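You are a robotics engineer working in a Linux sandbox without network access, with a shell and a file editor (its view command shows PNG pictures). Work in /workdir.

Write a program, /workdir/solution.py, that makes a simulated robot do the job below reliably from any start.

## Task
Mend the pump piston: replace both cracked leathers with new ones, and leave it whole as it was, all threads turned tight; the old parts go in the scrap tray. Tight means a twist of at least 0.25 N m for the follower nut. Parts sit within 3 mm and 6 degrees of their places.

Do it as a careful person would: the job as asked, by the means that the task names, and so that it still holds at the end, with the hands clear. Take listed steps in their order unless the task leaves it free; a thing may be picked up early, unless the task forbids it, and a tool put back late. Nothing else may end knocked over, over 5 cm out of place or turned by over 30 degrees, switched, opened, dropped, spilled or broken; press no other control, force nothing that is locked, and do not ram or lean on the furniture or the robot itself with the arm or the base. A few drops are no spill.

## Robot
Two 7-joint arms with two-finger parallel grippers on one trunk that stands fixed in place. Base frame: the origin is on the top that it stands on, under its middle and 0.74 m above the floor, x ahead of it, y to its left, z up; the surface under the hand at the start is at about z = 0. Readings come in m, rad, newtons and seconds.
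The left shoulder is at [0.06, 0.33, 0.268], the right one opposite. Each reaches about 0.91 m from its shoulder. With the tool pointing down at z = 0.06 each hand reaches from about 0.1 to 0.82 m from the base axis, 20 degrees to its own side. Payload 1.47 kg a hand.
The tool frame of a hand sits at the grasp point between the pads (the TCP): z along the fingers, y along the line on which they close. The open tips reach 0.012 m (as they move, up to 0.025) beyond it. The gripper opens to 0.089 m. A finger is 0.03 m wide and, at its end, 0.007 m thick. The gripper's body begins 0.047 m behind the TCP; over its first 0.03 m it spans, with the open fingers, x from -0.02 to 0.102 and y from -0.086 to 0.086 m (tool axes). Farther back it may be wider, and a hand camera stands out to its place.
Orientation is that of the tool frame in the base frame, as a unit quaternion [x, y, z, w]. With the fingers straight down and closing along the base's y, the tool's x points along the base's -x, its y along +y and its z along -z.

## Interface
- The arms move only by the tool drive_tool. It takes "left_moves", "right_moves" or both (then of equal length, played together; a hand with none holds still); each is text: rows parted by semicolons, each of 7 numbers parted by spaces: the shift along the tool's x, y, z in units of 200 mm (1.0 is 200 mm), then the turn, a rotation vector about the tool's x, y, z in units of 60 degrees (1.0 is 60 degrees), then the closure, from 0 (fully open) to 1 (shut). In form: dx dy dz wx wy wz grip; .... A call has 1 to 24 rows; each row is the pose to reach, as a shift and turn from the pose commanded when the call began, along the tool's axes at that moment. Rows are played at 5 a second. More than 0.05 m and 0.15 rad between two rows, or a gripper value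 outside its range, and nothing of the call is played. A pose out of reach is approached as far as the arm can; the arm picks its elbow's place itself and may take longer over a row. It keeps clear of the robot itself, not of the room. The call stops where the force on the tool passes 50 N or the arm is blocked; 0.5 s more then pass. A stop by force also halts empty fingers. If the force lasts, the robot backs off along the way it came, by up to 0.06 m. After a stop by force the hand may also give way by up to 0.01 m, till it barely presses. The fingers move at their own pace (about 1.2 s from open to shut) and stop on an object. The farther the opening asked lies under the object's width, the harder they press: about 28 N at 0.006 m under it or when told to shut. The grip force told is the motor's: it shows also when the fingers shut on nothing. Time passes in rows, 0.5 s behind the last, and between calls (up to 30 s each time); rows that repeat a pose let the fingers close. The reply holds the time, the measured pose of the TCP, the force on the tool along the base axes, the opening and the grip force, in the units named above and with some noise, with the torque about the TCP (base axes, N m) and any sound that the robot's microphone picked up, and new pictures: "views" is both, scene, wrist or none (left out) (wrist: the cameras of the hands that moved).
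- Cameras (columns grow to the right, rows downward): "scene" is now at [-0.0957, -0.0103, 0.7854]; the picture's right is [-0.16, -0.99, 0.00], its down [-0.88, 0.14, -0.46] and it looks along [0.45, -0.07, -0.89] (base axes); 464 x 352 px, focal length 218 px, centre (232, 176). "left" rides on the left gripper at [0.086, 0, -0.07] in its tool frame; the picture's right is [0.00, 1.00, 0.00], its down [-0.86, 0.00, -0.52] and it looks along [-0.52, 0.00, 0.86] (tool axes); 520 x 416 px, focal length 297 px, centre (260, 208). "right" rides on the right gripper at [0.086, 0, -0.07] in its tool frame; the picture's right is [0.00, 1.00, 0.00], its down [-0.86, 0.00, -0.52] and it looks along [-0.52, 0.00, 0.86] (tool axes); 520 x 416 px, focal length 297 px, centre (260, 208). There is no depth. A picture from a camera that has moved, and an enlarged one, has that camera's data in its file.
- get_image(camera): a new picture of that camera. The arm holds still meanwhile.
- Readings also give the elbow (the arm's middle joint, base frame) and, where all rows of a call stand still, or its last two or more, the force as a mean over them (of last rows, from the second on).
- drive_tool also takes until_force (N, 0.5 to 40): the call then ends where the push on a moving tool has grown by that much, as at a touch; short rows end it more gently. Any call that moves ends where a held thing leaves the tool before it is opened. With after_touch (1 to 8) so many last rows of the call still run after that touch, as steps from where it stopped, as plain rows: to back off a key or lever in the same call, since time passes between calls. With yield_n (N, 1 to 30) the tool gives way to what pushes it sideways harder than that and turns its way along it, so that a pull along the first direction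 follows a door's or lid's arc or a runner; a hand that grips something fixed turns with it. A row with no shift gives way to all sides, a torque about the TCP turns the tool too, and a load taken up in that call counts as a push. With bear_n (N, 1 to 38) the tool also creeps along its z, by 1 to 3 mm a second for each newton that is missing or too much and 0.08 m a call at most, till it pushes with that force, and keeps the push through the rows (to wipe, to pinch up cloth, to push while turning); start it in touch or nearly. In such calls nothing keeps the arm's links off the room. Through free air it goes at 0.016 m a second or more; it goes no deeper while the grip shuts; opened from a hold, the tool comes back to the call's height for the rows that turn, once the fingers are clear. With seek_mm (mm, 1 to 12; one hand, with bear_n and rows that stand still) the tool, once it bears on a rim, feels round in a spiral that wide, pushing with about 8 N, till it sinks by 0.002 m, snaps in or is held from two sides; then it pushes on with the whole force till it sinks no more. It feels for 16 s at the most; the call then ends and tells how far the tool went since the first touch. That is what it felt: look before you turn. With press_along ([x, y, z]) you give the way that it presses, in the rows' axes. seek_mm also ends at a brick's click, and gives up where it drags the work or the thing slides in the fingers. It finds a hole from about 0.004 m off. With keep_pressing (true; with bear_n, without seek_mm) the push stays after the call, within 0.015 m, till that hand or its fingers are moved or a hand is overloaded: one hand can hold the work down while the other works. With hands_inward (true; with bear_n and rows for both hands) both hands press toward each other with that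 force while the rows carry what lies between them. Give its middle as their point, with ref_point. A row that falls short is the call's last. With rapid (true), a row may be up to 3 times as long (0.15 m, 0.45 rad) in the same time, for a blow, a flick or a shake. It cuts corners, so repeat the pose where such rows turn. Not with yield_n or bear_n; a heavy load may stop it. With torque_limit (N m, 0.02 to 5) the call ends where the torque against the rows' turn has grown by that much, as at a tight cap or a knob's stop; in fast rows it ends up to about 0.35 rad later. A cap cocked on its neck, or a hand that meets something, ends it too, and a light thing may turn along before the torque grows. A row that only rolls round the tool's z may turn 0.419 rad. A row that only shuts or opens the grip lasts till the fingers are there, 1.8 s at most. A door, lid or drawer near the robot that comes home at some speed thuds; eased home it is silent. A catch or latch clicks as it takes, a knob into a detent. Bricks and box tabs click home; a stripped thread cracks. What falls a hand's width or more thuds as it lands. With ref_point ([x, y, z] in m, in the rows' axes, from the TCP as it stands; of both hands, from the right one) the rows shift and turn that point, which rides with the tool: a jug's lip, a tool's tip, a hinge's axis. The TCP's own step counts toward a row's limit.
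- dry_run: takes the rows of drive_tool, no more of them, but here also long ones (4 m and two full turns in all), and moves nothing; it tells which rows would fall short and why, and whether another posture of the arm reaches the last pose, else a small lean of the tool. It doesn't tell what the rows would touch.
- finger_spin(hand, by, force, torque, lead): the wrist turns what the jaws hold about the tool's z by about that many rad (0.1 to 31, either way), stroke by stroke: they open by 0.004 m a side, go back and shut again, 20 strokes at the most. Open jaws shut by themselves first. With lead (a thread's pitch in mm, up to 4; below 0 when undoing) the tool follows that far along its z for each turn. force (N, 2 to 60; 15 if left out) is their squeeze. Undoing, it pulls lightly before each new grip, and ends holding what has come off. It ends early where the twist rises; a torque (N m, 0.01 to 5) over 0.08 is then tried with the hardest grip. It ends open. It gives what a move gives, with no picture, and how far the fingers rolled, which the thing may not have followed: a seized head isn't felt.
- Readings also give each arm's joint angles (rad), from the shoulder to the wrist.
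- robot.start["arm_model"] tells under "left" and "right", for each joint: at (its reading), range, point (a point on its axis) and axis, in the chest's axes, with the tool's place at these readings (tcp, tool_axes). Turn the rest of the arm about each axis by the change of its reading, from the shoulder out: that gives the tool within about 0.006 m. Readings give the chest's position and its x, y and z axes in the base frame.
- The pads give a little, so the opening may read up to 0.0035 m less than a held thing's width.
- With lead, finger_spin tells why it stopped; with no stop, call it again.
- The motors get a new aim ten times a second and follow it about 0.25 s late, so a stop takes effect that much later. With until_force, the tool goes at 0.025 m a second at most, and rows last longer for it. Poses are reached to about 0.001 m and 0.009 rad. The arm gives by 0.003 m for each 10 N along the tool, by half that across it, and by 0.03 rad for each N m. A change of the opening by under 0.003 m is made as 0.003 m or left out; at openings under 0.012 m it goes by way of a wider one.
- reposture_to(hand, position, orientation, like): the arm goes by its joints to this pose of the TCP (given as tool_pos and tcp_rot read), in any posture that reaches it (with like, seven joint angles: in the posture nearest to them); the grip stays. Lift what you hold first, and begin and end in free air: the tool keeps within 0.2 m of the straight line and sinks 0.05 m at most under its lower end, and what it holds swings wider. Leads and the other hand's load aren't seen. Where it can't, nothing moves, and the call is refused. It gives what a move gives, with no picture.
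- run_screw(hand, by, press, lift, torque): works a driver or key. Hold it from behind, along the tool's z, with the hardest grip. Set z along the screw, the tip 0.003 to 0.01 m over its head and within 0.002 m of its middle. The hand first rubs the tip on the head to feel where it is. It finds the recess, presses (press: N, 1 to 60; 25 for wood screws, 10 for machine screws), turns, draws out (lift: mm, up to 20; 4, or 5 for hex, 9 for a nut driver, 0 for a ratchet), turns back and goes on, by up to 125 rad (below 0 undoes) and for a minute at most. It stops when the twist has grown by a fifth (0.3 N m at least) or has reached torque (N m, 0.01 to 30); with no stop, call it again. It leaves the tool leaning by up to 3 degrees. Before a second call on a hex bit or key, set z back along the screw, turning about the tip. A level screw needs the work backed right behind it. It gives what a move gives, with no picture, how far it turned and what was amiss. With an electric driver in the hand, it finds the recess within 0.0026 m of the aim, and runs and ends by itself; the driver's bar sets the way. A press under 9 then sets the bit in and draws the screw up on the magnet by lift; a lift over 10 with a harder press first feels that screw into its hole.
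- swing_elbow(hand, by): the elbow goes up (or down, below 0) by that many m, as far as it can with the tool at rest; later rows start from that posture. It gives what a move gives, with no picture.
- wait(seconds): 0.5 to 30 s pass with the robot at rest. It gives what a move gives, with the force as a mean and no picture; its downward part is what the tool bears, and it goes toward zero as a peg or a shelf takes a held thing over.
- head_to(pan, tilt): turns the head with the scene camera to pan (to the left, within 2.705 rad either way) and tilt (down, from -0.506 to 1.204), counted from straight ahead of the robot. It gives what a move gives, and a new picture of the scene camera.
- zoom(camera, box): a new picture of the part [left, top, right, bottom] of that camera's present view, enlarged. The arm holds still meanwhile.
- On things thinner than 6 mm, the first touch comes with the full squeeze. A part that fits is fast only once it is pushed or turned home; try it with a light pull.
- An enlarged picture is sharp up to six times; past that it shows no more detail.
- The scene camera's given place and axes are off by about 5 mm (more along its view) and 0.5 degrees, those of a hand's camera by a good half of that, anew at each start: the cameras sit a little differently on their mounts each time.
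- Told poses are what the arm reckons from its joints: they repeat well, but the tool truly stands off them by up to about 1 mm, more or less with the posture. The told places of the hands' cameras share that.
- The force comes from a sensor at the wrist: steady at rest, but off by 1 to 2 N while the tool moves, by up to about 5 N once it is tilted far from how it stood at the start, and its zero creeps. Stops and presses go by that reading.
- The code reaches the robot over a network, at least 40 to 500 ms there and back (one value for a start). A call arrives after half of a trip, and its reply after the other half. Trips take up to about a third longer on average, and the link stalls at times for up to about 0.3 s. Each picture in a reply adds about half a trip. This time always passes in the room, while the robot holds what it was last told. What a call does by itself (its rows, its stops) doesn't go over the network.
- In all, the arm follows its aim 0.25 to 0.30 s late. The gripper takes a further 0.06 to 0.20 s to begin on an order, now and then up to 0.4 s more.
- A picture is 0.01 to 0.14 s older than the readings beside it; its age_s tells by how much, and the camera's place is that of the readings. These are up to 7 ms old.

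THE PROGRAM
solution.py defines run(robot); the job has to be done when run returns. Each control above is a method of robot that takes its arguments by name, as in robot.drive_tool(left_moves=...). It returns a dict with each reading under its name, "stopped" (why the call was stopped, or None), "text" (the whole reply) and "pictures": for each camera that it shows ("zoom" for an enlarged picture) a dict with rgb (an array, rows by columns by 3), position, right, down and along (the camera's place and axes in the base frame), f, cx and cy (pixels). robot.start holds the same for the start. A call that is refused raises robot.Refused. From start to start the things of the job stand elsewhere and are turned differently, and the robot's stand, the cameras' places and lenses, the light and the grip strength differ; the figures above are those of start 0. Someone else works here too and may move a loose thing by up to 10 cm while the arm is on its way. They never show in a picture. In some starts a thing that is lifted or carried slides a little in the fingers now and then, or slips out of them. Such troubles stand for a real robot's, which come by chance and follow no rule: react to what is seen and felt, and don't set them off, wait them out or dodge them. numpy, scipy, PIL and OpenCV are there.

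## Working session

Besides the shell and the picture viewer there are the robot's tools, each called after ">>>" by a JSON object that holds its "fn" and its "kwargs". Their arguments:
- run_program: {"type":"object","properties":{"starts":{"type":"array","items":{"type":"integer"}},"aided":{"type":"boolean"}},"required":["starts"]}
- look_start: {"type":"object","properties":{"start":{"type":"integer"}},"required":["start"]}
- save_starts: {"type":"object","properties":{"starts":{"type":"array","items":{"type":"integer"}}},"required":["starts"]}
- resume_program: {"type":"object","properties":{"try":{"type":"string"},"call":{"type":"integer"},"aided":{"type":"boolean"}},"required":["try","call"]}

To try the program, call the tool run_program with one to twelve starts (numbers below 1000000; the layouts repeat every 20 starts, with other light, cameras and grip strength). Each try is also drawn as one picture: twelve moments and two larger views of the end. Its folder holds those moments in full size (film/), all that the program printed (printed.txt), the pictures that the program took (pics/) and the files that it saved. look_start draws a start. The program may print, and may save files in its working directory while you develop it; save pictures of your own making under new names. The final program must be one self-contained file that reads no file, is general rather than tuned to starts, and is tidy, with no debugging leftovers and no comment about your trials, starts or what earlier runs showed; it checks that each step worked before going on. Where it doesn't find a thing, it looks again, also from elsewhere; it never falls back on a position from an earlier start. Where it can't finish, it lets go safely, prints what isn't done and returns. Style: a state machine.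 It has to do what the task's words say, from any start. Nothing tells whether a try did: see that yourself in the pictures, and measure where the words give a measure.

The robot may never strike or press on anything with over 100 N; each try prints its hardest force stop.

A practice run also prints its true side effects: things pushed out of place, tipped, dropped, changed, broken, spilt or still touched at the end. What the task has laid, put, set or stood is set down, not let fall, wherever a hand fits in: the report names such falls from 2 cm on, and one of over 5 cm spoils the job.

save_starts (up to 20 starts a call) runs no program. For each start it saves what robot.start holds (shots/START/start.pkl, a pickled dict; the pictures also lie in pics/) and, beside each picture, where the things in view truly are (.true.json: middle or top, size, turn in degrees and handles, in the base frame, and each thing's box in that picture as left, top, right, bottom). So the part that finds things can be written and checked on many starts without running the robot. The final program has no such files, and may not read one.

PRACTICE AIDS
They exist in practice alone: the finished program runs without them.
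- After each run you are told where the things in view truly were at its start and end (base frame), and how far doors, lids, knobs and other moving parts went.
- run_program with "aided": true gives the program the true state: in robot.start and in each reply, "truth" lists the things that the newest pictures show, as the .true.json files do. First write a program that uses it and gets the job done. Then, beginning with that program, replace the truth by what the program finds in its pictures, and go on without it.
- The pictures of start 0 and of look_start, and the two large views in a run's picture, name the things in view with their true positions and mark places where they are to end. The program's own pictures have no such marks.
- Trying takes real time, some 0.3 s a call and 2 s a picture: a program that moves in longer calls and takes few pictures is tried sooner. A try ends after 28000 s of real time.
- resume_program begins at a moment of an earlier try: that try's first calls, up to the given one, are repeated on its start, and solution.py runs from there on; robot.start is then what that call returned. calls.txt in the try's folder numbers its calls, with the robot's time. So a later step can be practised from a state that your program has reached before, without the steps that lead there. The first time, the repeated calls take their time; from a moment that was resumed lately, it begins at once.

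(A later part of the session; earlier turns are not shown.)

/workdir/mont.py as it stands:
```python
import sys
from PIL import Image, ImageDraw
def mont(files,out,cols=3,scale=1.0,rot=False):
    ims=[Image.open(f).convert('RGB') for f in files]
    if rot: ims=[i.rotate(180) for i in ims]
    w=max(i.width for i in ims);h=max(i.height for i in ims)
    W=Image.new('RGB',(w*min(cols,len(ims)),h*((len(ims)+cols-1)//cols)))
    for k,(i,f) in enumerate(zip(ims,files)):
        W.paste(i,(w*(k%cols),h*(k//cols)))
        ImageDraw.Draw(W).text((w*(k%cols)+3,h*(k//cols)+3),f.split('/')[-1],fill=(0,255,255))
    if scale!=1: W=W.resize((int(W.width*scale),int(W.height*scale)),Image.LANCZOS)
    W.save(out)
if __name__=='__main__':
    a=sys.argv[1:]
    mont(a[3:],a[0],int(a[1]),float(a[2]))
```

```bash
cd /workdir && cat src/b_vision.py src/c_find.py
```

```text
# ------------------------------------------------------------------ seeing

class View:
    """A picture and its camera. Colours are log brightness, log red/green and log green/blue."""

    def __init__(self, picture, position=None):
        self.logs = np.log(np.asarray(picture['rgb'], np.float32)[..., :3] + 12)
        red, green, blue = np.moveaxis(self.logs, 2, 0)
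        self.colour = np.dstack([self.logs.mean(2), red - green, green - blue])
        self.position = np.array(picture['position'] if position is None else position, float)
        self.axes = np.array([picture['right'], picture['down'], picture['along']], float)
        self.f = picture['f']
        self.middle = np.array([picture['cx'], picture['cy']]) - 0.5
        self.size = np.array(self.logs.shape[1::-1])
        self.fingers = []       # the corners of each finger, in a hand's picture

    def project(self, points):
        local = (np.asarray(points) - self.position) @ self.axes.T
        return self.middle + self.f * local[..., :2] / np.maximum(local[..., 2:], 0.01)

    def shows(self, points):
        pixels = self.project(points)
        return np.all((pixels >= 0) & (pixels <= self.size - 1), axis=-1)

    @property
    def aim(self):
        """The point of the table top in the middle of the picture."""
        ray = np.append((self.size / 2 - self.middle) / self.f, 1) @ self.axes
        return self.position - ray * self.position[2] / min(ray[2], -0.2)

    @property
    def shows_parts(self):
        """Whether it is fine enough for that."""
        return self.scale_at(self.aim) > 400

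    def scale_at(self, point):
        """Pixels to the metre at that point."""
        return self.f / max((point - self.position) @ self.axes[2], 0.03)

    def box_round(self, point, half):
        """The part of the picture that shows so much to each side of a point."""
        reach = np.clip(half * self.scale_at(point) / self.size[1], 0.09, 0.5) * self.size
        middle = np.clip(self.project(point), reach, self.size - reach)
        return [int(round(edge)) for edge in (*(middle - reach), *(middle + reach))]

    def sample(self, image, points):
        """The image's values at these points; zero where the picture does not reach."""
        column, row = np.moveaxis(np.rint(self.project(points)).astype(int), -1, 0)
        inside = (column >= 0) & (column < self.size[0]) & (row >= 0) & (row < self.size[1])
        values = image[row * inside, column * inside]
        return values * (inside if image.ndim == 2 else inside[..., None])

    def flatten(self, image, xs, ys, z):
        """The image as it lies on the level plane at height z, x along the rows."""
        pixels = self.project(np.stack(np.broadcast_arrays(xs[:, None], ys[None, :], z), -1)).astype(np.float32)
        return cv2.remap(image, pixels[..., 0], pixels[..., 1], cv2.INTER_LINEAR, borderMode=cv2.BORDER_REPLICATE)

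    def mask_without(self, *bodies):
        """One all over the picture, but zero at its border and on these bodies, each given by its corners."""
        mask = np.pad(np.ones(self.size[::-1] - 2, np.float32), 1)
        for corners in bodies:
            cv2.fillConvexPoly(mask, cv2.convexHull(np.rint(self.project(corners)).astype(np.int32)), 0)
        return mask

    def balance(self, around):
        """Count colours from that of the table top round this place."""
        steps = np.linspace(-0.2, 0.2, 41)
        flat, shown = (self.flatten(image, around[0] + steps, around[1] + steps, 0.0)
                       for image in (self.colour, self.mask_without()))
        pool = flat[shown > 0] if shown.sum() > 50 else self.colour.reshape(-1, 3)
        bright, brightest = np.percentile(pool[:, 0], (60, 90))
        cast = np.median(pool[pool[:, 0] >= bright, 1])
        plain = (pool[:, 0] > brightest - 0.7) & (np.abs(pool[:, 1] - cast) < 0.17)
        self.table = np.median(pool[plain] if plain.any() else pool, axis=0)
        self.colour = self.colour - self.table
        return self


def ramp(value, zero, one):
    return np.clip((value - zero) / (one - zero), 0, 1)


def orange(colour):
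    return ramp(colour[..., 1], 0.12, 0.24) * ramp(colour[..., 2], 0.05, 0.15) \
        * ramp(colour[..., 2] - colour[..., 1], 0.22, 0.10)


def brass(colour):
    return ramp(colour[..., 2], 0.15, 0.30) * ramp(colour[..., 2] - colour[..., 1], 0.0, 0.15)


def grey(colour):
    return ramp(colour[..., 1], 0.16, 0.08) * ramp(colour[..., 1], -0.22, -0.14) * ramp(colour[..., 2], 0.12, 0.02)


def green(colour):
    return ramp(colour[..., 1], -0.08, -0.17)


def dark(colour):
    return ramp(colour[..., 0], -0.3, -0.6) * grey(colour) * (1 - green(colour))


def paleness(colour):
    """Higher by about one on paper than on what lies round it; the print on the paper is closed over."""
    return 4 * cv2.morphologyEx(colour[..., 0] - colour[..., 1] - colour[..., 2], cv2.MORPH_CLOSE, np.ones((9, 9)))


def unlike_table(colour):
    return np.maximum(ramp(np.abs(colour[..., 1:]).sum(-1), 0.04, 0.10), ramp(colour[..., 0], -0.6, -0.9))


def edge_field(image, blur):
    """Strength and way of the edges, as the cosine and sine of twice the gradient's angle."""
    smooth = cv2.GaussianBlur(image, (0, 0), blur)
    along_x, along_y = (cv2.Sobel(smooth, cv2.CV_32F, *order) for order in ((1, 0), (0, 1)))
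    xx, yy, xy = (along_x ** 2).sum(2), (along_y ** 2).sum(2), (along_x * along_y).sum(2)
    power = xx + yy
    return np.dstack([xx - yy, 2 * xy]) / (power + 6 * np.median(power) + 1e-4)[..., None]


def visible_rims(shape, eye):
    """Points of a ring's rims that are seen from eye, and points a little farther round."""
    points, onward = [], []
    away = np.hypot(eye[0], eye[1])
    for rims, side in ((shape.outer + shape.bands * bool(eye[2] < 0.6 * away), 1), (shape.inner, -1)):
        for radius, depth in rims:
            angle = np.linspace(0, 2 * np.pi, int(24 + 2000 * radius), endpoint=False)
            ring, beside = (np.stack(np.broadcast_arrays(radius * np.cos(a), radius * np.sin(a), -depth), -1)
                            for a in (angle, angle + 0.01))
            sight = (eye - ring)[:, :2] / max(eye[2] + depth, 1e-6)     # sideways for each metre that it rises
            outward = (sight * ring[:, :2]).sum(1) / radius
            seen = np.ones(len(ring), bool)
            for other, level in rims:
                if level < depth:
                    seen &= side * (np.linalg.norm(ring[:, :2] + sight * (depth - level), axis=1) - other) > 0.6 * MM
                    seen &= (side < 0) | (outward > 0) | (radius + outward * (depth - level) > other)
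            for rise in np.linspace(0, shape.post, 12 * int(shape.post > 0)):
                seen &= np.linalg.norm(ring[:, :2] + sight * (depth + rise), axis=1) > STUD_RADIUS
            points.append(ring[seen])
            onward.append(beside[seen])
    if eye[2] < 0.9 * away:             # from the side its flanks show as two lines
        depth = np.arange(2 * MM, shape.height, MM)
        radius = np.interp(depth, *np.transpose(shape.outer)[::-1])
        for way in (1, -1):
            angle = np.arctan2(eye[1], eye[0]) + way * np.arccos(min(shape.radius / away, 1))
            points.append(np.stack([radius * np.cos(angle), radius * np.sin(angle), -depth], -1))
            onward.append(points[-1] - 0.2 * MM * UP)
    return np.concatenate(points), np.concatenate(onward)


def unit(vector):
    return vector / np.maximum(np.linalg.norm(vector, axis=-1, keepdims=True), 1e-12)


def tilt_onto(start, end):
    """The least turn that takes one direction to another."""
    hinge = np.cross(start, end)
    if np.linalg.norm(hinge) < 1e-9:
        hinge = np.cross(start, [0.6, 0.8, 0.0])
    return Rotation.from_rotvec(unit(hinge) * np.arccos(np.clip(np.dot(start, end), -1, 1)))


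@dataclass
class Fit:
    shape: Shape
    top: np.ndarray
    axis: np.ndarray
    support: float
    colour: np.ndarray


def fit_ring(view, shape, top, axis, freedoms):
    """Fit a ring's rims to a picture.

    top is the middle of its top face and axis stands out of that face. Each freedom is
    (shift, turn, reach, step): a way in which the ring may lie off, and how far to search.
    """
    frame = tilt_onto(UP, axis)
    shifts, turns = (np.array([freedom[k] for freedom in freedoms], float) for k in (0, 1))
    scale = view.scale_at(top)

    def pose(amounts):
        return top + amounts @ shifts, Rotation.from_rotvec(amounts @ turns) * frame

    def rims_at(amounts):
        origin, turn = pose(amounts)
        return visible_rims(shape, turn.inv().apply(view.position - origin))

    def pixels(amounts, points):
        origin, turn = pose(amounts)
        return view.project(origin[..., None, :] + points @ np.swapaxes(turn.as_matrix(), -1, -2))

    def across(amounts, rims):
        spots = pixels(amounts, rims[0])
        return spots, unit(pixels(amounts, rims[1]) - spots)[..., ::-1] * [1, -1]

    def agreement(edges, amounts, rims):
        spots, normal = across(amounts, rims)
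        column, row = np.moveaxis(np.clip(np.rint(spots), 0, view.size - 1).astype(int), -1, 0)
        found = edges[row, column]
        return found[..., 0] * (normal[..., 0] ** 2 - normal[..., 1] ** 2) \
            + found[..., 1] * 2 * normal[..., 0] * normal[..., 1]

    coarse = edge_field(view.logs, max(0.8, 0.45 * MM * scale))
    grid = np.array(list(itertools.product(*(np.arange(-round(reach / step), round(reach / step) + 1) * step
                                             for _, _, reach, step in freedoms))))
    rims = rims_at(np.zeros(len(freedoms)))
    scores = np.concatenate([agreement(coarse, batch, rims).mean(-1)
                             for batch in np.array_split(grid, 1 + len(grid) // 1500)])
    amounts = grid[np.argmax(scores)]

    blur = max(0.7, 0.14 * MM * scale)
    smooth = np.moveaxis(cv2.GaussianBlur(view.logs, (0, 0), blur), 2, 0)
    steps = np.array([freedom[3] for freedom in freedoms])
    for window in np.maximum(np.array([1.2, 0.8, 0.5, 0.35]) * MM * scale, 1.5):
        rims = rims_at(amounts)
        spots, normal = across(amounts, rims)
        offsets = np.linspace(-window, window, 25)
        line = spots[:, None] + offsets[None, :, None] * normal[:, None]
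        rise = sum((map_coordinates(channel, (line + 0.7 * normal[:, None]).T[::-1], order=1, mode='nearest')
                    - map_coordinates(channel, (line - 0.7 * normal[:, None]).T[::-1], order=1, mode='nearest')) ** 2
                   for channel in smooth).T ** 0.5
        peak = np.argmax(rise, axis=1)
        strength = rise.max(1)
        weight = np.sqrt(strength / (strength + 0.05)) * (peak > 0) * (peak < len(offsets) - 1)
        edge = spots + offsets[peak, None] * normal
        before = amounts

        def misfit(change):
            gaps = ((pixels(before + change * steps, rims[0]) - edge) * normal).sum(1)
            return np.concatenate([weight * gaps / (0.25 * window), 0.3 * change])

        amounts = before + steps * least_squares(misfit, np.zeros(len(steps)), loss='cauchy', diff_step=None).x

    origin, turn = pose(amounts)
    support = agreement(edge_field(view.logs, 0.75 + 0.22 * MM * scale), amounts, rims_at(amounts)).mean()
    angle = np.linspace(0, 2 * np.pi, 60)
    face = origin + turn.apply(0.74 * shape.outer[0][0] * np.stack([np.cos(angle), np.sin(angle), 0 * angle], -1))
    return Fit(shape, origin, turn.apply(UP), float(support), view.sample(view.colour, face))


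def shift(way, reach, step=MM):
    return way, (0, 0, 0), reach, step


def tilt(hinge, reach, step=0.06):
    return (0, 0, 0), hinge, reach, step


def sliding(reach):
    return [shift((1, 0, 0), reach), shift((0, 1, 0), reach)]


def fit_tumbled(view, shapes, centre, tinted):
    """Fit a ring that may lie in any way, with its centre within about 0.02 m of the line of sight to that point.

    tinted is an image of how like the ring each pixel is; the fit's support counts how well the ring stands out in it.
    """
    scale, spot = view.scale_at(centre), view.project(centre)
    shrink = min(1.0, 1 / (MM * scale))
    logs, tinted = (cv2.resize(image.astype(np.float32), None, fx=shrink, fy=shrink, interpolation=cv2.INTER_AREA)
                    for image in (view.logs, tinted))
    signs = np.dstack([edge_field(logs, 0.8), 0.5 * tinted])
    signs = cv2.getRectSubPix(signs, (121, 121), tuple((spot + 0.5) * shrink - 0.5))

    def pattern(shape, top, axis, half):
        """Weights for the signs: the way of the ring's edges, and its outline against the band round it."""
        turn = tilt_onto(UP, axis)
        points, onward = ((view.project(top + turn.apply(rim)) - spot) * shrink + half
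                          for rim in visible_rims(shape, turn.inv().apply(view.position - top)))
        cells = np.clip(np.rint(points), 0, 2 * half).astype(np.int32)
        twice = 2 * np.arctan2(*(onward - points).T[::-1])
        edges = np.zeros((2 * half + 1, 2 * half + 1, 2), np.float32)
        edges[cells[:, 1], cells[:, 0]] = -np.stack([np.cos(twice), np.sin(twice)], -1)
        inside = cv2.fillConvexPoly(np.zeros_like(edges[..., 0]), cv2.convexHull(cells), 1)
        band = cv2.dilate(inside, np.ones((11, 11))) - inside
        return np.dstack([edges / np.square(edges).sum(), inside / inside.sum() - band / band.sum()])

    facing, guesses = tilt_onto(UP, unit(view.position - centre)), []
    for shape, k in itertools.product(shapes, range(400)):
        slope, bearing = np.arccos(1 - (k + 0.5) / 400), 2.39996 * k        # an even spread over half a sphere
        axis = facing.apply([np.sin(slope) * np.cos(bearing), np.sin(slope) * np.sin(bearing), np.cos(slope)])
        top = centre + shape.height / 2 * axis
        _, score, _, best = cv2.minMaxLoc(cv2.matchTemplate(signs, pattern(shape, top, axis, 38), cv2.TM_CCORR))
        guesses.append((score, shape, top + (np.array(best) - 22) / (shrink * scale) @ view.axes[:2], axis))
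    fits = []
    for _, shape, top, axis in sorted(guesses, key=lambda guess: -guess[0]):
        if len(fits) < 5 and all(fit.shape is not shape or fit.axis @ axis < 0.96 for fit in fits):
            hinges = tilt_onto(UP, axis).as_matrix().T[:2]
            depth = 0.01 * np.linalg.norm(top - view.position)
            fit = fit_ring(view, shape, top, axis, [*(shift(way, MM) for way in view.axes[:2]),
                                                    shift(unit(top - view.position), 2 * depth, depth),
                                                    *(tilt(hinge, 0.06) for hinge in hinges)])
            standing_out = (pattern(shape, fit.top, fit.axis, 60) * signs).sum() / 1.5
            fits.append(replace(fit, support=0.5 * fit.support + standing_out))
    return max(fits, key=lambda fit: fit.support)


class Overhead:
    """A picture as it lies on a level plane, for a search round one place."""
    CELL = 1.5 * MM
    ROW, COLUMN = np.mgrid[-28:29, -28:29] * CELL
    DISTANCE = np.hypot(ROW, COLUMN)

    def __init__(self, view, z, around, reach, mask):
        steps = np.arange(-reach - 0.03, reach + 0.03, self.CELL)
        self.xs, self.ys, self.z = around[0] + steps, around[1] + steps, z
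        self.within = np.hypot(steps[:, None], steps[None, :]) <= reach
        self.view, self.flatten = view, partial(view.flatten, xs=self.xs, ys=self.ys, z=z)
        self.shown = self.flatten(mask)

    def mean_over(self, image, mask, factor=1.0):
        weights = mask * factor / mask.sum()
        return cv2.filter2D((image * self.shown).astype(np.float32), -1, weights.astype(np.float32))

    def mean_between(self, image, inner, outer):
        return self.mean_over(image, (self.DISTANCE >= inner) & (self.DISTANCE < outer))

    def peaks(self, score, least, count):
        score, places = score * self.within, []
        while len(places) < count and score.max() > least:
            i, j = np.unravel_index(np.argmax(score), score.shape)
            places.append(np.array([self.xs[i], self.ys[j], self.z]))
            score[max(i - 16, 0):i + 17, max(j - 16, 0):j + 17] = 0
        return places

    def rings(self, shape, tint):
        """Likely places of a level ring whose top face lies in the plane, the best first."""
        edges, twice = edge_field(self.flatten(self.view.logs), 0.8), 2 * np.arctan2(self.ROW, self.COLUMN)
        hole, face = shape.inner[0][0], shape.outer[0][0]
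        roundness = 0
        for radius in (hole, (face + shape.radius) / 2):
            rim = np.exp(-((self.DISTANCE - radius) / self.CELL) ** 2)
            roundness += self.mean_over(edges[..., 0], rim, np.cos(twice))
            roundness += self.mean_over(edges[..., 1], rim, np.sin(twice))
        tinted = self.mean_between(tint(self.flatten(self.view.colour)), 0.0122, face - 2 * MM)
        return self.peaks(np.maximum(roundness, 0) / 2 * tinted, 0.12, 6)

    def patches(self, image):
        """Places where the image is high over about a part's size, the clearest first."""
        flat = self.flatten(image)
        return self.peaks(self.mean_between(flat, 0, 0.021) - self.mean_between(flat, 0.030, 0.042), 0.25, 30)


@dataclass
class Placing:
    """Where a thing stands on the table, and how well a picture bears that out."""
    x: float
    y: float
    yaw: float
    score: float = 1.0

    def to_base(self, points):
        return Rotation.from_euler('z', self.yaw).apply(points) + [self.x, self.y, 0]

    def to_own(self, points):
        return Rotation.from_euler('z', -self.yaw).apply(np.asarray(points) - [self.x, self.y, 0])


def fit_outline(view, image, outline, start, reach, swing, step):
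    """Place a flat quadrilateral so that the image is high just inside it and low just outside."""
    corners = np.array(outline, float)
    sides = np.roll(corners, -1, 0) - corners
    inward = unit(np.roll(sides, -1, 0))
    along = np.linspace(0.1, 0.9, 9)[:, None, None]
    lever = np.abs(corners[:, :2]).max()
    best = start
    while True:
        inside, outside = ((corners + along * sides + way * 0.8 * step * inward).reshape(-1, 3) for way in (1, -1))
        spread = np.arange(-round(reach / step), round(reach / step) + 1) * step
        places = np.stack(np.meshgrid(best.x + spread, best.y + spread, [0.0]), -1).reshape(-1, 1, 3)
        tried = []
        for yaw in best.yaw + np.linspace(-swing, swing, 2 * int(np.ceil(swing * lever / step)) + 1):
            turn = Rotation.from_euler('z', yaw)
            within, without = places + turn.apply(inside), places + turn.apply(outside)
            steps = np.clip(view.sample(image, within) - view.sample(image, without), -1, 1)
            scores = (steps * view.shows(within) * view.shows(without)).mean(1)
            tried.append(Placing(*places[np.argmax(scores), 0, :2], yaw, scores.max()))
        best = max(tried, key=lambda placing: placing.score)
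        if step < 2.5 * MM or step * view.scale_at(best.to_base(corners).mean(0)) < 2.0:
            return best
        reach, swing, step = 1.5 * step, 1.5 * step / lever, step / 2


def level_outline(length, width, z):
    return [(a * length / 2, b * width / 2, z) for a, b in ((-1, -1), (1, -1), (1, 1), (-1, 1))]


TRAY_RIM = level_outline(0.160, 0.110, 0.028)
PLATE_TOP = level_outline(0.140, 0.080, 0.010)
ROBOT_FEET = ((0.0, 0.0), (0.06, 0.33), (0.06, -0.33))
TRUNK = list(itertools.product((-0.15, 0.05), (-0.045, 0.045), (0.0, 0.3)))
LEAFLET_SHEET = [(0, -0.21, 0), (0.134, -0.21, 0.265), (0.134, 0.21, 0.265), (0, 0.21, 0)]
```

```bash
cd /workdir && cmp solution.py final_b.py && grep -n "truth\|open(\|pickle\|log(" solution.py | head; tail -25 solution.py
```

```text
72:        self.logs = np.log(np.asarray(picture['rgb'], np.float32)[..., :3] + 12)
            if bench.find_tumbled(self.arm.look_closely(bench.stud, 0.05), part, bench.stud, 0.55):
                return None
        near, wide = self.hand_views(around), self.head_views(around)
        for view, enlarge in itertools.chain(itertools.islice(near, 1), wide, near):
            if view.shows_parts and self.find_loose(part, view, enlarge, view.aim, 0.45):
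                return None
        raise Trouble(f'the {part.name} is not found')

    def finish(self):
        """Set down what is still in hand, take the hands away and say how things stand."""
        bench = self.bench
        if bench.held:
            self.holder.glide(self.holder.pose.at_height(0.0), 5 * MM, until_force=4)
            self.let_go()
        for arm in self.arms:
            arm.draw_back()
        self.make_way_for(None)
        undone = [f'the {part.name} is not in the scrap tray' for part in bench.old if part not in bench.scrapped]
        undone += [f'the {part.name} is not on the piston' for part in bench.mended if part not in bench.stack]
        undone += ['the nut is not turned tight'] * (not self.tight)
        print('Not done: ' + '; '.join(undone) + '.' if undone else 'The piston is mended and the nut is tight.')


def run(robot):
    Job(robot).run()
```

>>> {"fn": "run_program", "kwargs": {"starts": [212,213,214,215,216,217,218,219,220,221,222,223]}}

```text
start 212: the program ran to its end; ended at 609 s after 306 calls; force stops 0; side effects: none; picture: runs/086_start212/film.png
truly, at the start (base frame, m): new leather middle [0.341, -0.115, 0.008], turned -136.0 degrees; new leather middle [0.186, 0.091, 0.008], turned -129.0 degrees; follower nut middle [0.23, -0.06, 0.143], turned -90.0 degrees; cracked leather middle [0.23, -0.06, 0.096], turned -90.0 degrees; cracked leather middle [0.23, -0.06, 0.127], turned -90.0 degrees; scrap tray top [0.24, -0.31, 0.004], turned -93.0 degrees; leaflet middle [0.531, -0.015, 0.133], turned -92.0 degrees; scrap tray middle [0.24, -0.31, 0.014], turned -93.0 degrees
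truly, at the end (base frame, m): new leather middle [0.23, -0.06, 0.127], turned -137.0 degrees; new leather middle [0.23, -0.06, 0.096], turned -130.0 degrees; follower nut middle [0.23, -0.06, 0.143], turned 13.0 degrees; cracked leather middle [0.239, -0.341, 0.012], turned -88.0 degrees; cracked leather middle [0.244, -0.269, 0.012], turned -88.0 degrees; scrap tray top [0.24, -0.31, 0.004], turned -93.0 degrees
The piston is mended and the nut is tight.

start 213: the program ran to its end; ended at 675 s after 297 calls; force stops 0; side effects: none; picture: runs/086_start213/film.png
truly, at the start (base frame, m): new leather middle [0.194, 0.067, 0.008], turned 133.0 degrees; new leather middle [0.323, 0.074, 0.008], turned 3.0 degrees; follower nut middle [0.23, -0.06, 0.143], turned -90.0 degrees; cracked leather middle [0.23, -0.06, 0.096], turned -90.0 degrees; cracked leather middle [0.23, -0.06, 0.127], turned -90.0 degrees; scrap tray top [0.24, -0.31, 0.004], turned -93.0 degrees; leaflet middle [0.544, -0.174, 0.133], turned -78.0 degrees; scrap tray middle [0.24, -0.31, 0.014], turned -93.0 degrees
truly, at the end (base frame, m): spacer ring middle [0.23, -0.059, 0.117], turned -90.0 degrees; new leather middle [0.23, -0.06, 0.096], turned 131.0 degrees; new leather middle [0.23, -0.06, 0.127], turned 1.0 degrees; follower nut middle [0.23, -0.06, 0.143], turned 11.0 degrees; cracked leather middle [0.242, -0.343, 0.012], turned -88.0 degrees; cracked leather middle [0.242, -0.27, 0.012], turned -88.0 degrees; scrap tray top [0.24, -0.31, 0.004], turned -93.0 degrees
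fetch: the spacer has moved
The piston is mended and the nut is tight.

start 214: the program ran to its end; ended at 686 s after 318 calls; force stops 0; side effects: none; picture: runs/086_start214/film.png
truly, at the start (base frame, m): spacer ring middle [0.28, -0.11, 0.117], turned -90.0 degrees; new leather middle [0.11, -0.002, 0.008], turned -5.0 degrees; new leather middle [0.266, 0.233, 0.008], turned 69.0 degrees; follower nut middle [0.28, -0.11, 0.143], turned -90.0 degrees; cracked leather middle [0.28, -0.11, 0.096], turned -90.0 degrees; cracked leather middle [0.28, -0.11, 0.127], turned -90.0 degrees; scrap tray top [0.29, -0.36, 0.004], turned -93.0 degrees; leaflet middle [0.554, -0.045, 0.133], turned -95.0 degrees; scrap tray middle [0.29, -0.36, 0.014], turned -93.0 degrees
truly, at the end (base frame, m): spacer ring middle [0.28, -0.11, 0.117], turned -127.0 degrees; new leather middle [0.279, -0.11, 0.127], turned 23.0 degrees; new leather middle [0.28, -0.11, 0.096], turned 67.0 degrees; follower nut middle [0.28, -0.11, 0.143], turned -127.0 degrees; cracked leather middle [0.288, -0.393, 0.012], turned -88.0 degrees; cracked leather middle [0.292, -0.32, 0.012], turned -88.0 degrees; scrap tray top [0.29, -0.36, 0.004], turned -93.0 degrees
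thread_on: stopped in row 7 (right hand): the held thing left the tool
fetch: the fingers did not close on the spacer
The piston is mended and the nut is tight.

start 215: the program ran to its end; ended at 592 s after 272 calls; force stops 0; side effects: none; picture: runs/086_start215/film.png
truly, at the start (base frame, m): new leather middle [0.207, 0.112, 0.008], turned -54.0 degrees; new leather middle [0.107, 0.134, 0.008], turned -77.0 degrees; follower nut middle [0.23, -0.06, 0.143], turned -90.0 degrees; cracked leather middle [0.23, -0.06, 0.096], turned -90.0 degrees; cracked leather middle [0.23, -0.06, 0.127], turned -90.0 degrees; scrap tray top [0.24, -0.31, 0.004], turned -93.0 degrees; leaflet middle [0.491, -0.163, 0.133], turned -109.0 degrees; scrap tray middle [0.24, -0.31, 0.014], turned -93.0 degrees
truly, at the end (base frame, m): spacer ring middle [0.23, -0.06, 0.117], turned -85.0 degrees; new leather middle [0.23, -0.06, 0.096], turned -56.0 degrees; new leather middle [0.23, -0.06, 0.127], turned -79.0 degrees; follower nut middle [0.23, -0.06, 0.143], turned 16.0 degrees; cracked leather middle [0.238, -0.343, 0.012], turned -81.0 degrees; cracked leather middle [0.238, -0.272, 0.012], turned -88.0 degrees; scrap tray top [0.24, -0.31, 0.004], turned -93.0 degrees
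The piston is mended and the nut is tight.

start 216: the program ran to its end; ended at 625 s after 313 calls; force stops 0; side effects: none; picture: runs/086_start216/film.png
truly, at the start (base frame, m): new leather middle [0.104, 0.02, 0.008], turned -72.0 degrees; new leather middle [0.348, 0.127, 0.008], turned 141.0 degrees; follower nut middle [0.23, -0.06, 0.143], turned -90.0 degrees; cracked leather middle [0.23, -0.06, 0.096], turned -90.0 degrees; cracked leather middle [0.23, -0.06, 0.127], turned -90.0 degrees; scrap tray top [0.24, -0.31, 0.004], turned -93.0 degrees; leaflet middle [0.519, -0.011, 0.133], turned -87.0 degrees; scrap tray middle [0.24, -0.31, 0.014], turned -93.0 degrees
truly, at the end (base frame, m): new leather middle [0.23, -0.06, 0.127], turned -44.0 degrees; new leather middle [0.23, -0.06, 0.096], turned 50.0 degrees; follower nut middle [0.23, -0.06, 0.143], turned 11.0 degrees; cracked leather middle [0.237, -0.347, 0.012], turned -89.0 degrees; cracked leather middle [0.242, -0.27, 0.012], turned -88.0 degrees; scrap tray top [0.24, -0.31, 0.004], turned -93.0 degrees
The piston is mended and the nut is tight.

start 217: the program ran to its end; ended at 709 s after 344 calls; force stops 0; side effects: none; picture: runs/086_start217/film.png
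truly, at the start (base frame, m): new leather middle [0.072, 0.189, 0.008], turned 151.0 degrees; new leather middle [0.27, 0.202, 0.008], turned 142.0 degrees; follower nut middle [0.18, 0.09, 0.143], turned -90.0 degrees; cracked leather middle [0.18, 0.09, 0.096], turned -90.0 degrees; cracked leather middle [0.18, 0.09, 0.127], turned -90.0 degrees; scrap tray top [0.19, -0.16, 0.004], turned -93.0 degrees; leaflet middle [0.506, -0.041, 0.133], turned -85.0 degrees; pail handle middle [0.34, 0.725, 0.027], turned -90.0 degrees
truly, at the end (base frame, m): new leather middle [0.18, 0.09, 0.096], turned -91.0 degrees; new leather middle [0.18, 0.09, 0.127], turned 141.0 degrees; follower nut middle [0.18, 0.09, 0.143], turned 31.0 degrees; cracked leather middle [0.189, -0.192, 0.012], turned -88.0 degrees; cracked leather middle [0.193, -0.121, 0.012], turned -89.0 degrees; scrap tray top [0.19, -0.16, 0.004], turned -93.0 degrees
The piston is mended and the nut is tight.

start 218: the program ran to its end; ended at 613 s after 255 calls; force stops 0; side effects: none; picture: runs/086_start218/film.png
truly, at the start (base frame, m): spacer ring middle [0.28, -0.21, 0.117], turned -90.0 degrees; new leather middle [0.107, 0.033, 0.008], turned -26.0 degrees; new leather middle [0.312, 0.0, 0.008], turned -159.0 degrees; follower nut middle [0.28, -0.21, 0.143], turned -90.0 degrees; cracked leather middle [0.28, -0.21, 0.096], turned -90.0 degrees; cracked leather middle [0.28, -0.21, 0.127], turned -90.0 degrees; scrap tray top [0.29, -0.46, 0.004], turned -93.0 degrees; scrap tray middle [0.29, -0.46, 0.014], turned -93.0 degrees; leaflet middle [0.472, -0.266, 0.133], turned -89.0 degrees
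truly, at the end (base frame, m): spacer ring middle [0.281, -0.209, 0.117], turned -89.0 degrees; new leather middle [0.28, -0.21, 0.127], turned -12.0 degrees; new leather middle [0.281, -0.21, 0.096], turned -161.0 degrees; follower nut middle [0.28, -0.21, 0.143], turned 58.0 degrees; cracked leather middle [0.288, -0.492, 0.012], turned -88.0 degrees; cracked leather middle [0.292, -0.423, 0.012], turned -79.0 degrees; scrap tray top [0.29, -0.46, 0.004], turned -93.0 degrees
lay_aside: stopped in row 22 (right hand): the held thing left the tool
The piston is mended and the nut is tight.

start 219: the program ran to its end; ended at 608 s after 268 calls; force stops 0; side effects: none; picture: runs/086_start219/film.png
truly, at the start (base frame, m): spacer ring middle [0.28, -0.11, 0.117], turned -90.0 degrees; new leather middle [0.377, -0.017, 0.008], turned -101.0 degrees; new leather middle [0.365, 0.218, 0.008], turned 167.0 degrees; follower nut middle [0.28, -0.11, 0.143], turned -90.0 degrees; cracked leather middle [0.28, -0.11, 0.096], turned -90.0 degrees; cracked leather middle [0.28, -0.11, 0.127], turned -90.0 degrees; scrap tray top [0.29, -0.36, 0.004], turned -93.0 degrees; leaflet middle [0.54, -0.019, 0.133], turned -87.0 degrees; scrap tray middle [0.29, -0.36, 0.014], turned -93.0 degrees
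truly, at the end (base frame, m): spacer ring middle [0.28, -0.109, 0.117], turned -90.0 degrees; new leather middle [0.28, -0.11, 0.127], turned -179.0 degrees; new leather middle [0.28, -0.109, 0.096], turned 136.0 degrees; follower nut middle [0.28, -0.11, 0.143], turned 36.0 degrees; cracked leather middle [0.289, -0.394, 0.012], turned -88.0 degrees; cracked leather middle [0.293, -0.322, 0.012], turned -88.0 degrees; scrap tray top [0.29, -0.36, 0.004], turned -93.0 degrees
The piston is mended and the nut is tight.

start 220: the program ran to its end; ended at 585 s after 267 calls; force stops 0; side effects: none; picture: runs/086_start220/film.png
truly, at the start (base frame, m): new leather middle [0.211, 0.091, 0.008], turned -125.0 degrees; new leather middle [0.143, 0.022, 0.008], turned 151.0 degrees; follower nut middle [0.276, -0.092, 0.143], turned -45.0 degrees; cracked leather middle [0.276, -0.092, 0.096], turned -45.0 degrees; cracked leather middle [0.276, -0.092, 0.127], turned -45.0 degrees; scrap tray top [0.46, -0.262, 0.004], turned -48.0 degrees; leaflet middle [0.501, 0.016, 0.133], turned -47.0 degrees; scrap tray middle [0.46, -0.262, 0.014], turned -48.0 degrees
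truly, at the end (base frame, m): spacer ring middle [0.276, -0.091, 0.117], turned -59.0 degrees; new leather middle [0.276, -0.092, 0.096], turned -111.0 degrees; new leather middle [0.276, -0.092, 0.127], turned 149.0 degrees; follower nut middle [0.276, -0.092, 0.143], turned -9.0 degrees; cracked leather middle [0.483, -0.287, 0.012], turned -28.0 degrees; cracked leather middle [0.434, -0.231, 0.012], turned -29.0 degrees; scrap tray top [0.46, -0.262, 0.004], turned -48.0 degrees
The piston is mended and the nut is tight.

start 221: the program ran to its end; ended at 664 s after 277 calls; force stops 0; side effects: none; picture: runs/086_start221/film.png
truly, at the start (base frame, m): new leather middle [0.317, 0.162, 0.008], turned 152.0 degrees; new leather middle [0.336, -0.004, 0.008], turned 84.0 degrees; follower nut middle [0.28, -0.11, 0.143], turned -90.0 degrees; cracked leather middle [0.28, -0.11, 0.096], turned -90.0 degrees; cracked leather middle [0.28, -0.11, 0.127], turned -90.0 degrees; scrap tray top [0.29, -0.36, 0.004], turned -93.0 degrees; leaflet middle [0.532, -0.033, 0.133], turned -99.0 degrees; scrap tray middle [0.29, -0.36, 0.014], turned -93.0 degrees
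truly, at the end (base frame, m): spacer ring middle [0.28, -0.111, 0.117], turned -79.0 degrees; new leather middle [0.28, -0.111, 0.127], turned 147.0 degrees; new leather middle [0.28, -0.11, 0.096], turned 97.0 degrees; follower nut middle [0.28, -0.11, 0.143], turned -126.0 degrees; cracked leather middle [0.29, -0.393, 0.012], turned -80.0 degrees; cracked leather middle [0.294, -0.322, 0.012], turned -88.0 degrees; scrap tray top [0.29, -0.36, 0.004], turned -93.0 degrees
fetch: the spacer is not where it was
The piston is mended and the nut is tight.

start 222: the program ran to its end; ended at 1045 s after 483 calls; force stops 0; side effects: none; picture: runs/086_start222/film.png
truly, at the start (base frame, m): spacer ring middle [0.28, -0.11, 0.117], turned -90.0 degrees; new leather middle [0.21, 0.155, 0.008], turned -79.0 degrees; new leather middle [0.334, 0.134, 0.008], turned 43.0 degrees; follower nut middle [0.28, -0.11, 0.143], turned -90.0 degrees; cracked leather middle [0.28, -0.11, 0.096], turned -90.0 degrees; cracked leather middle [0.28, -0.11, 0.127], turned -90.0 degrees; scrap tray top [0.29, -0.36, 0.004], turned -93.0 degrees; leaflet middle [0.523, 0.014, 0.133], turned -87.0 degrees; scrap tray middle [0.29, -0.36, 0.014], turned -93.0 degrees
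truly, at the end (base frame, m): spacer ring middle [0.28, -0.11, 0.117], turned -90.0 degrees; new leather middle [0.28, -0.109, 0.096], turned -81.0 degrees; new leather middle [0.28, -0.111, 0.127], turned -14.0 degrees; follower nut middle [0.28, -0.11, 0.143], turned 114.0 degrees; cracked leather middle [0.286, -0.394, 0.012], turned -88.0 degrees; cracked leather middle [0.293, -0.322, 0.012], turned -80.0 degrees; scrap tray top [0.29, -0.36, 0.004], turned -93.0 degrees
fetch: the upper new leather has moved
thread_on: stopped in row 6 (right hand): the held thing left the tool
lay_aside: stopped in row 12 (left hand): the held thing left the tool
thread_on: stopped in row 6 (right hand): the held thing left the tool
fetch: stopped in row 4 (right hand): the held thing left the tool
The piston is mended and the nut is tight.

start 223: the program ran to its end; ended at 601 s after 256 calls; force stops 0; side effects: none; picture: runs/086_start223/film.png
truly, at the start (base frame, m): spacer ring middle [0.276, -0.092, 0.117], turned -45.0 degrees; new leather middle [0.191, 0.091, 0.008], turned -48.0 degrees; new leather middle [0.277, 0.014, 0.008], turned 145.0 degrees; follower nut middle [0.276, -0.092, 0.143], turned -45.0 degrees; cracked leather middle [0.276, -0.092, 0.096], turned -45.0 degrees; cracked leather middle [0.276, -0.092, 0.127], turned -45.0 degrees; scrap tray top [0.46, -0.262, 0.004], turned -48.0 degrees; leaflet middle [0.501, 0.043, 0.133], turned -40.0 degrees; scrap tray middle [0.46, -0.262, 0.014], turned -48.0 degrees
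truly, at the end (base frame, m): spacer ring middle [0.276, -0.092, 0.117], turned -151.0 degrees; new leather middle [0.276, -0.092, 0.127], turned -50.0 degrees; new leather middle [0.276, -0.092, 0.096], turned 129.0 degrees; follower nut middle [0.276, -0.092, 0.143], turned -136.0 degrees; cracked leather middle [0.482, -0.287, 0.012], turned -28.0 degrees; cracked leather middle [0.431, -0.231, 0.012], turned -28.0 degrees; scrap tray top [0.46, -0.262, 0.004], turned -48.0 degrees
The piston is mended and the nut is tight.
```

View /workdir/runs/086_start222/film.png

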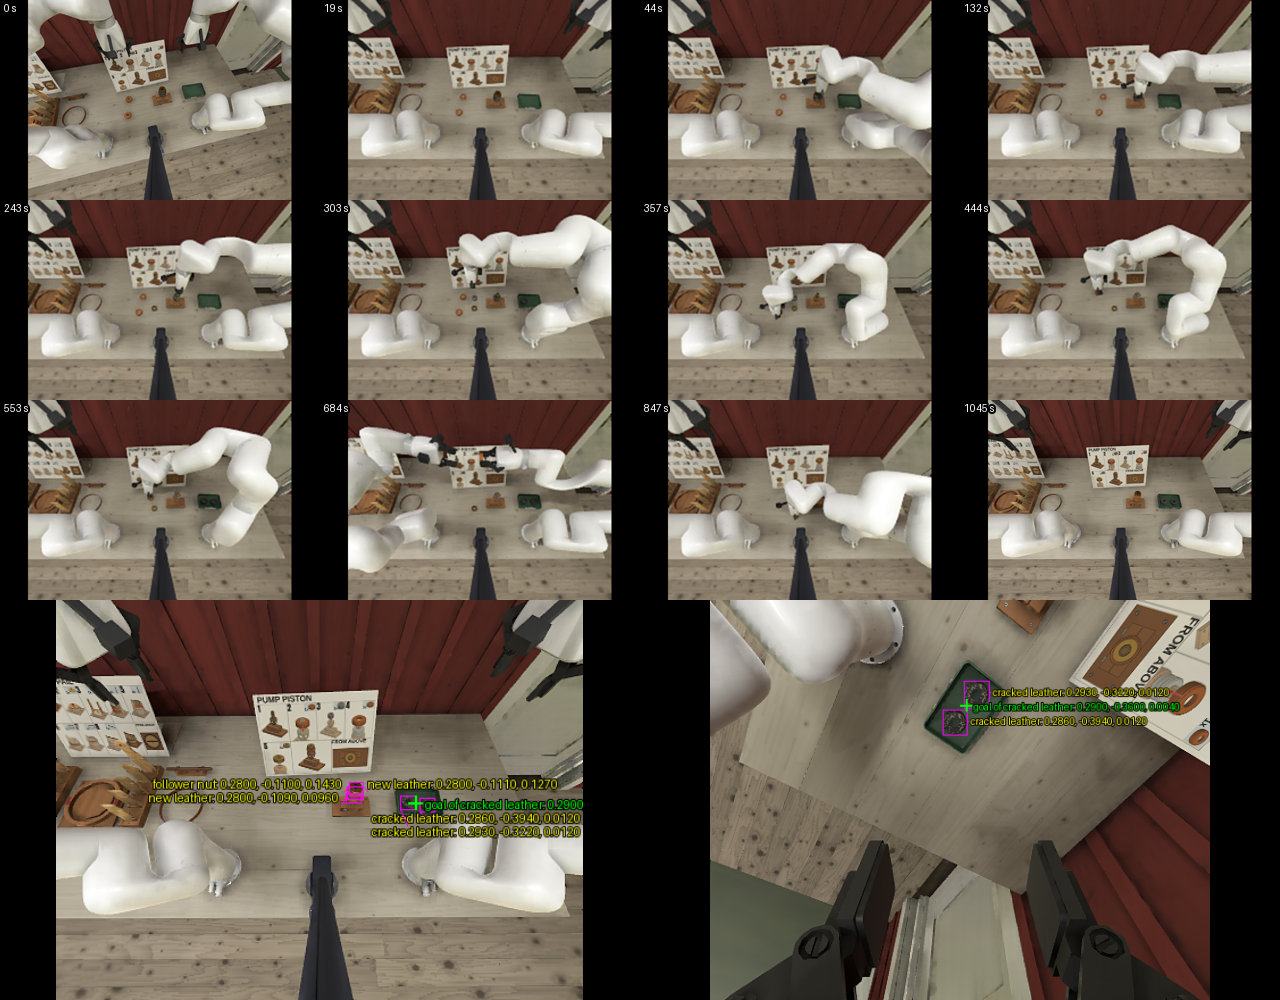

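```bash
cd /workdir && python3 - <<'E'
from PIL import Image
im = Image.open('runs/086_start222/film.png'); print(im.size)
E
ls runs/086_start212/pics | sort -n | tail -12; cmp solution.py final_b.py && cmp solution.py runs/086_start212/solution.py && echo same
```

```text
(1280, 1000)
302_zoom.json
302_zoom.png
308_zoom.json
308_zoom.png
318_zoom.json
318_zoom.png
328_zoom.json
328_zoom.png
334_scene.json
334_scene.png
335_zoom.json
335_zoom.png
same
```

```bash
cd /workdir && python3 - <<'E'
import glob
from mont import mont
fs = []
for s in (212, 216, 217):
    p = sorted(glob.glob(f'runs/086_start{s}/pics/*_zoom.png'), key=lambda f: int(f.split('/')[-1].split('_')[0]))
    fs.append(p)
# the look at the spacer on its seat is a few zooms before the end; show the last 14 of one run to find it
mont([f for p in fs for f in (p[-10], p[-9], p[-2], p[-1])], 'pics/m.png', 4, 0.6)
E
```

```text
(no output)
```

View /workdir/pics/m.png

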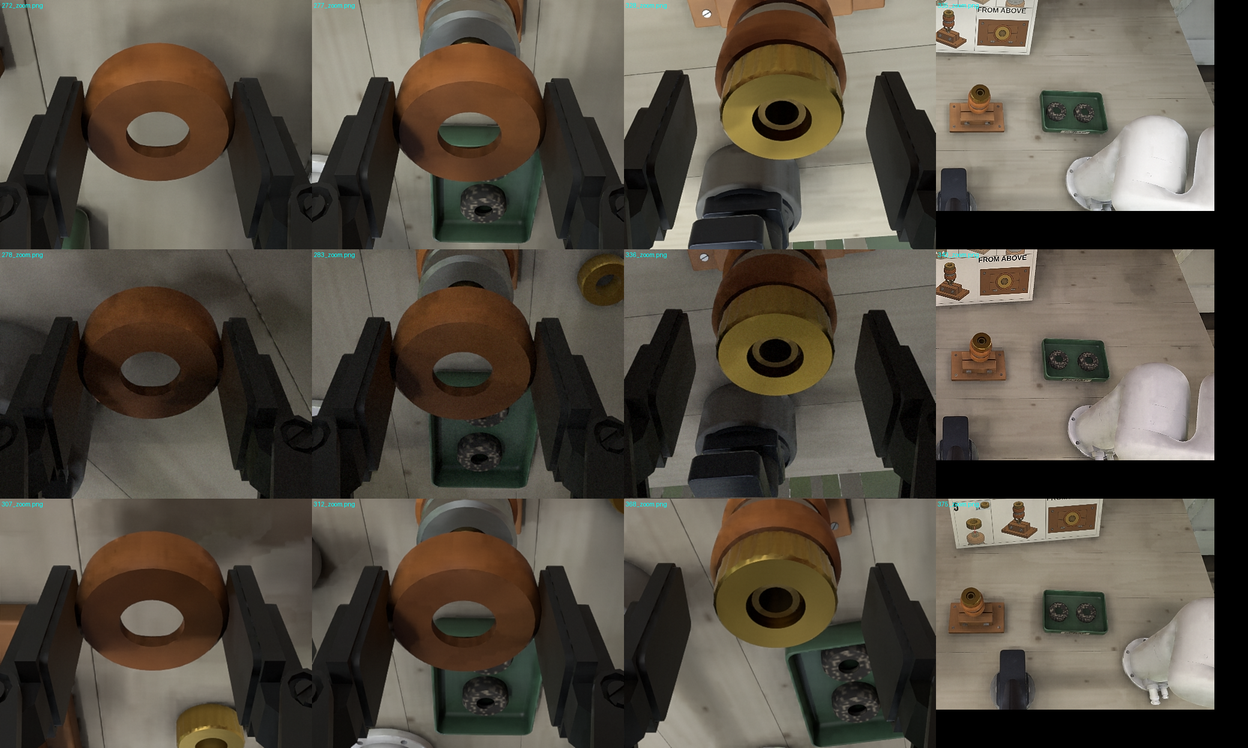

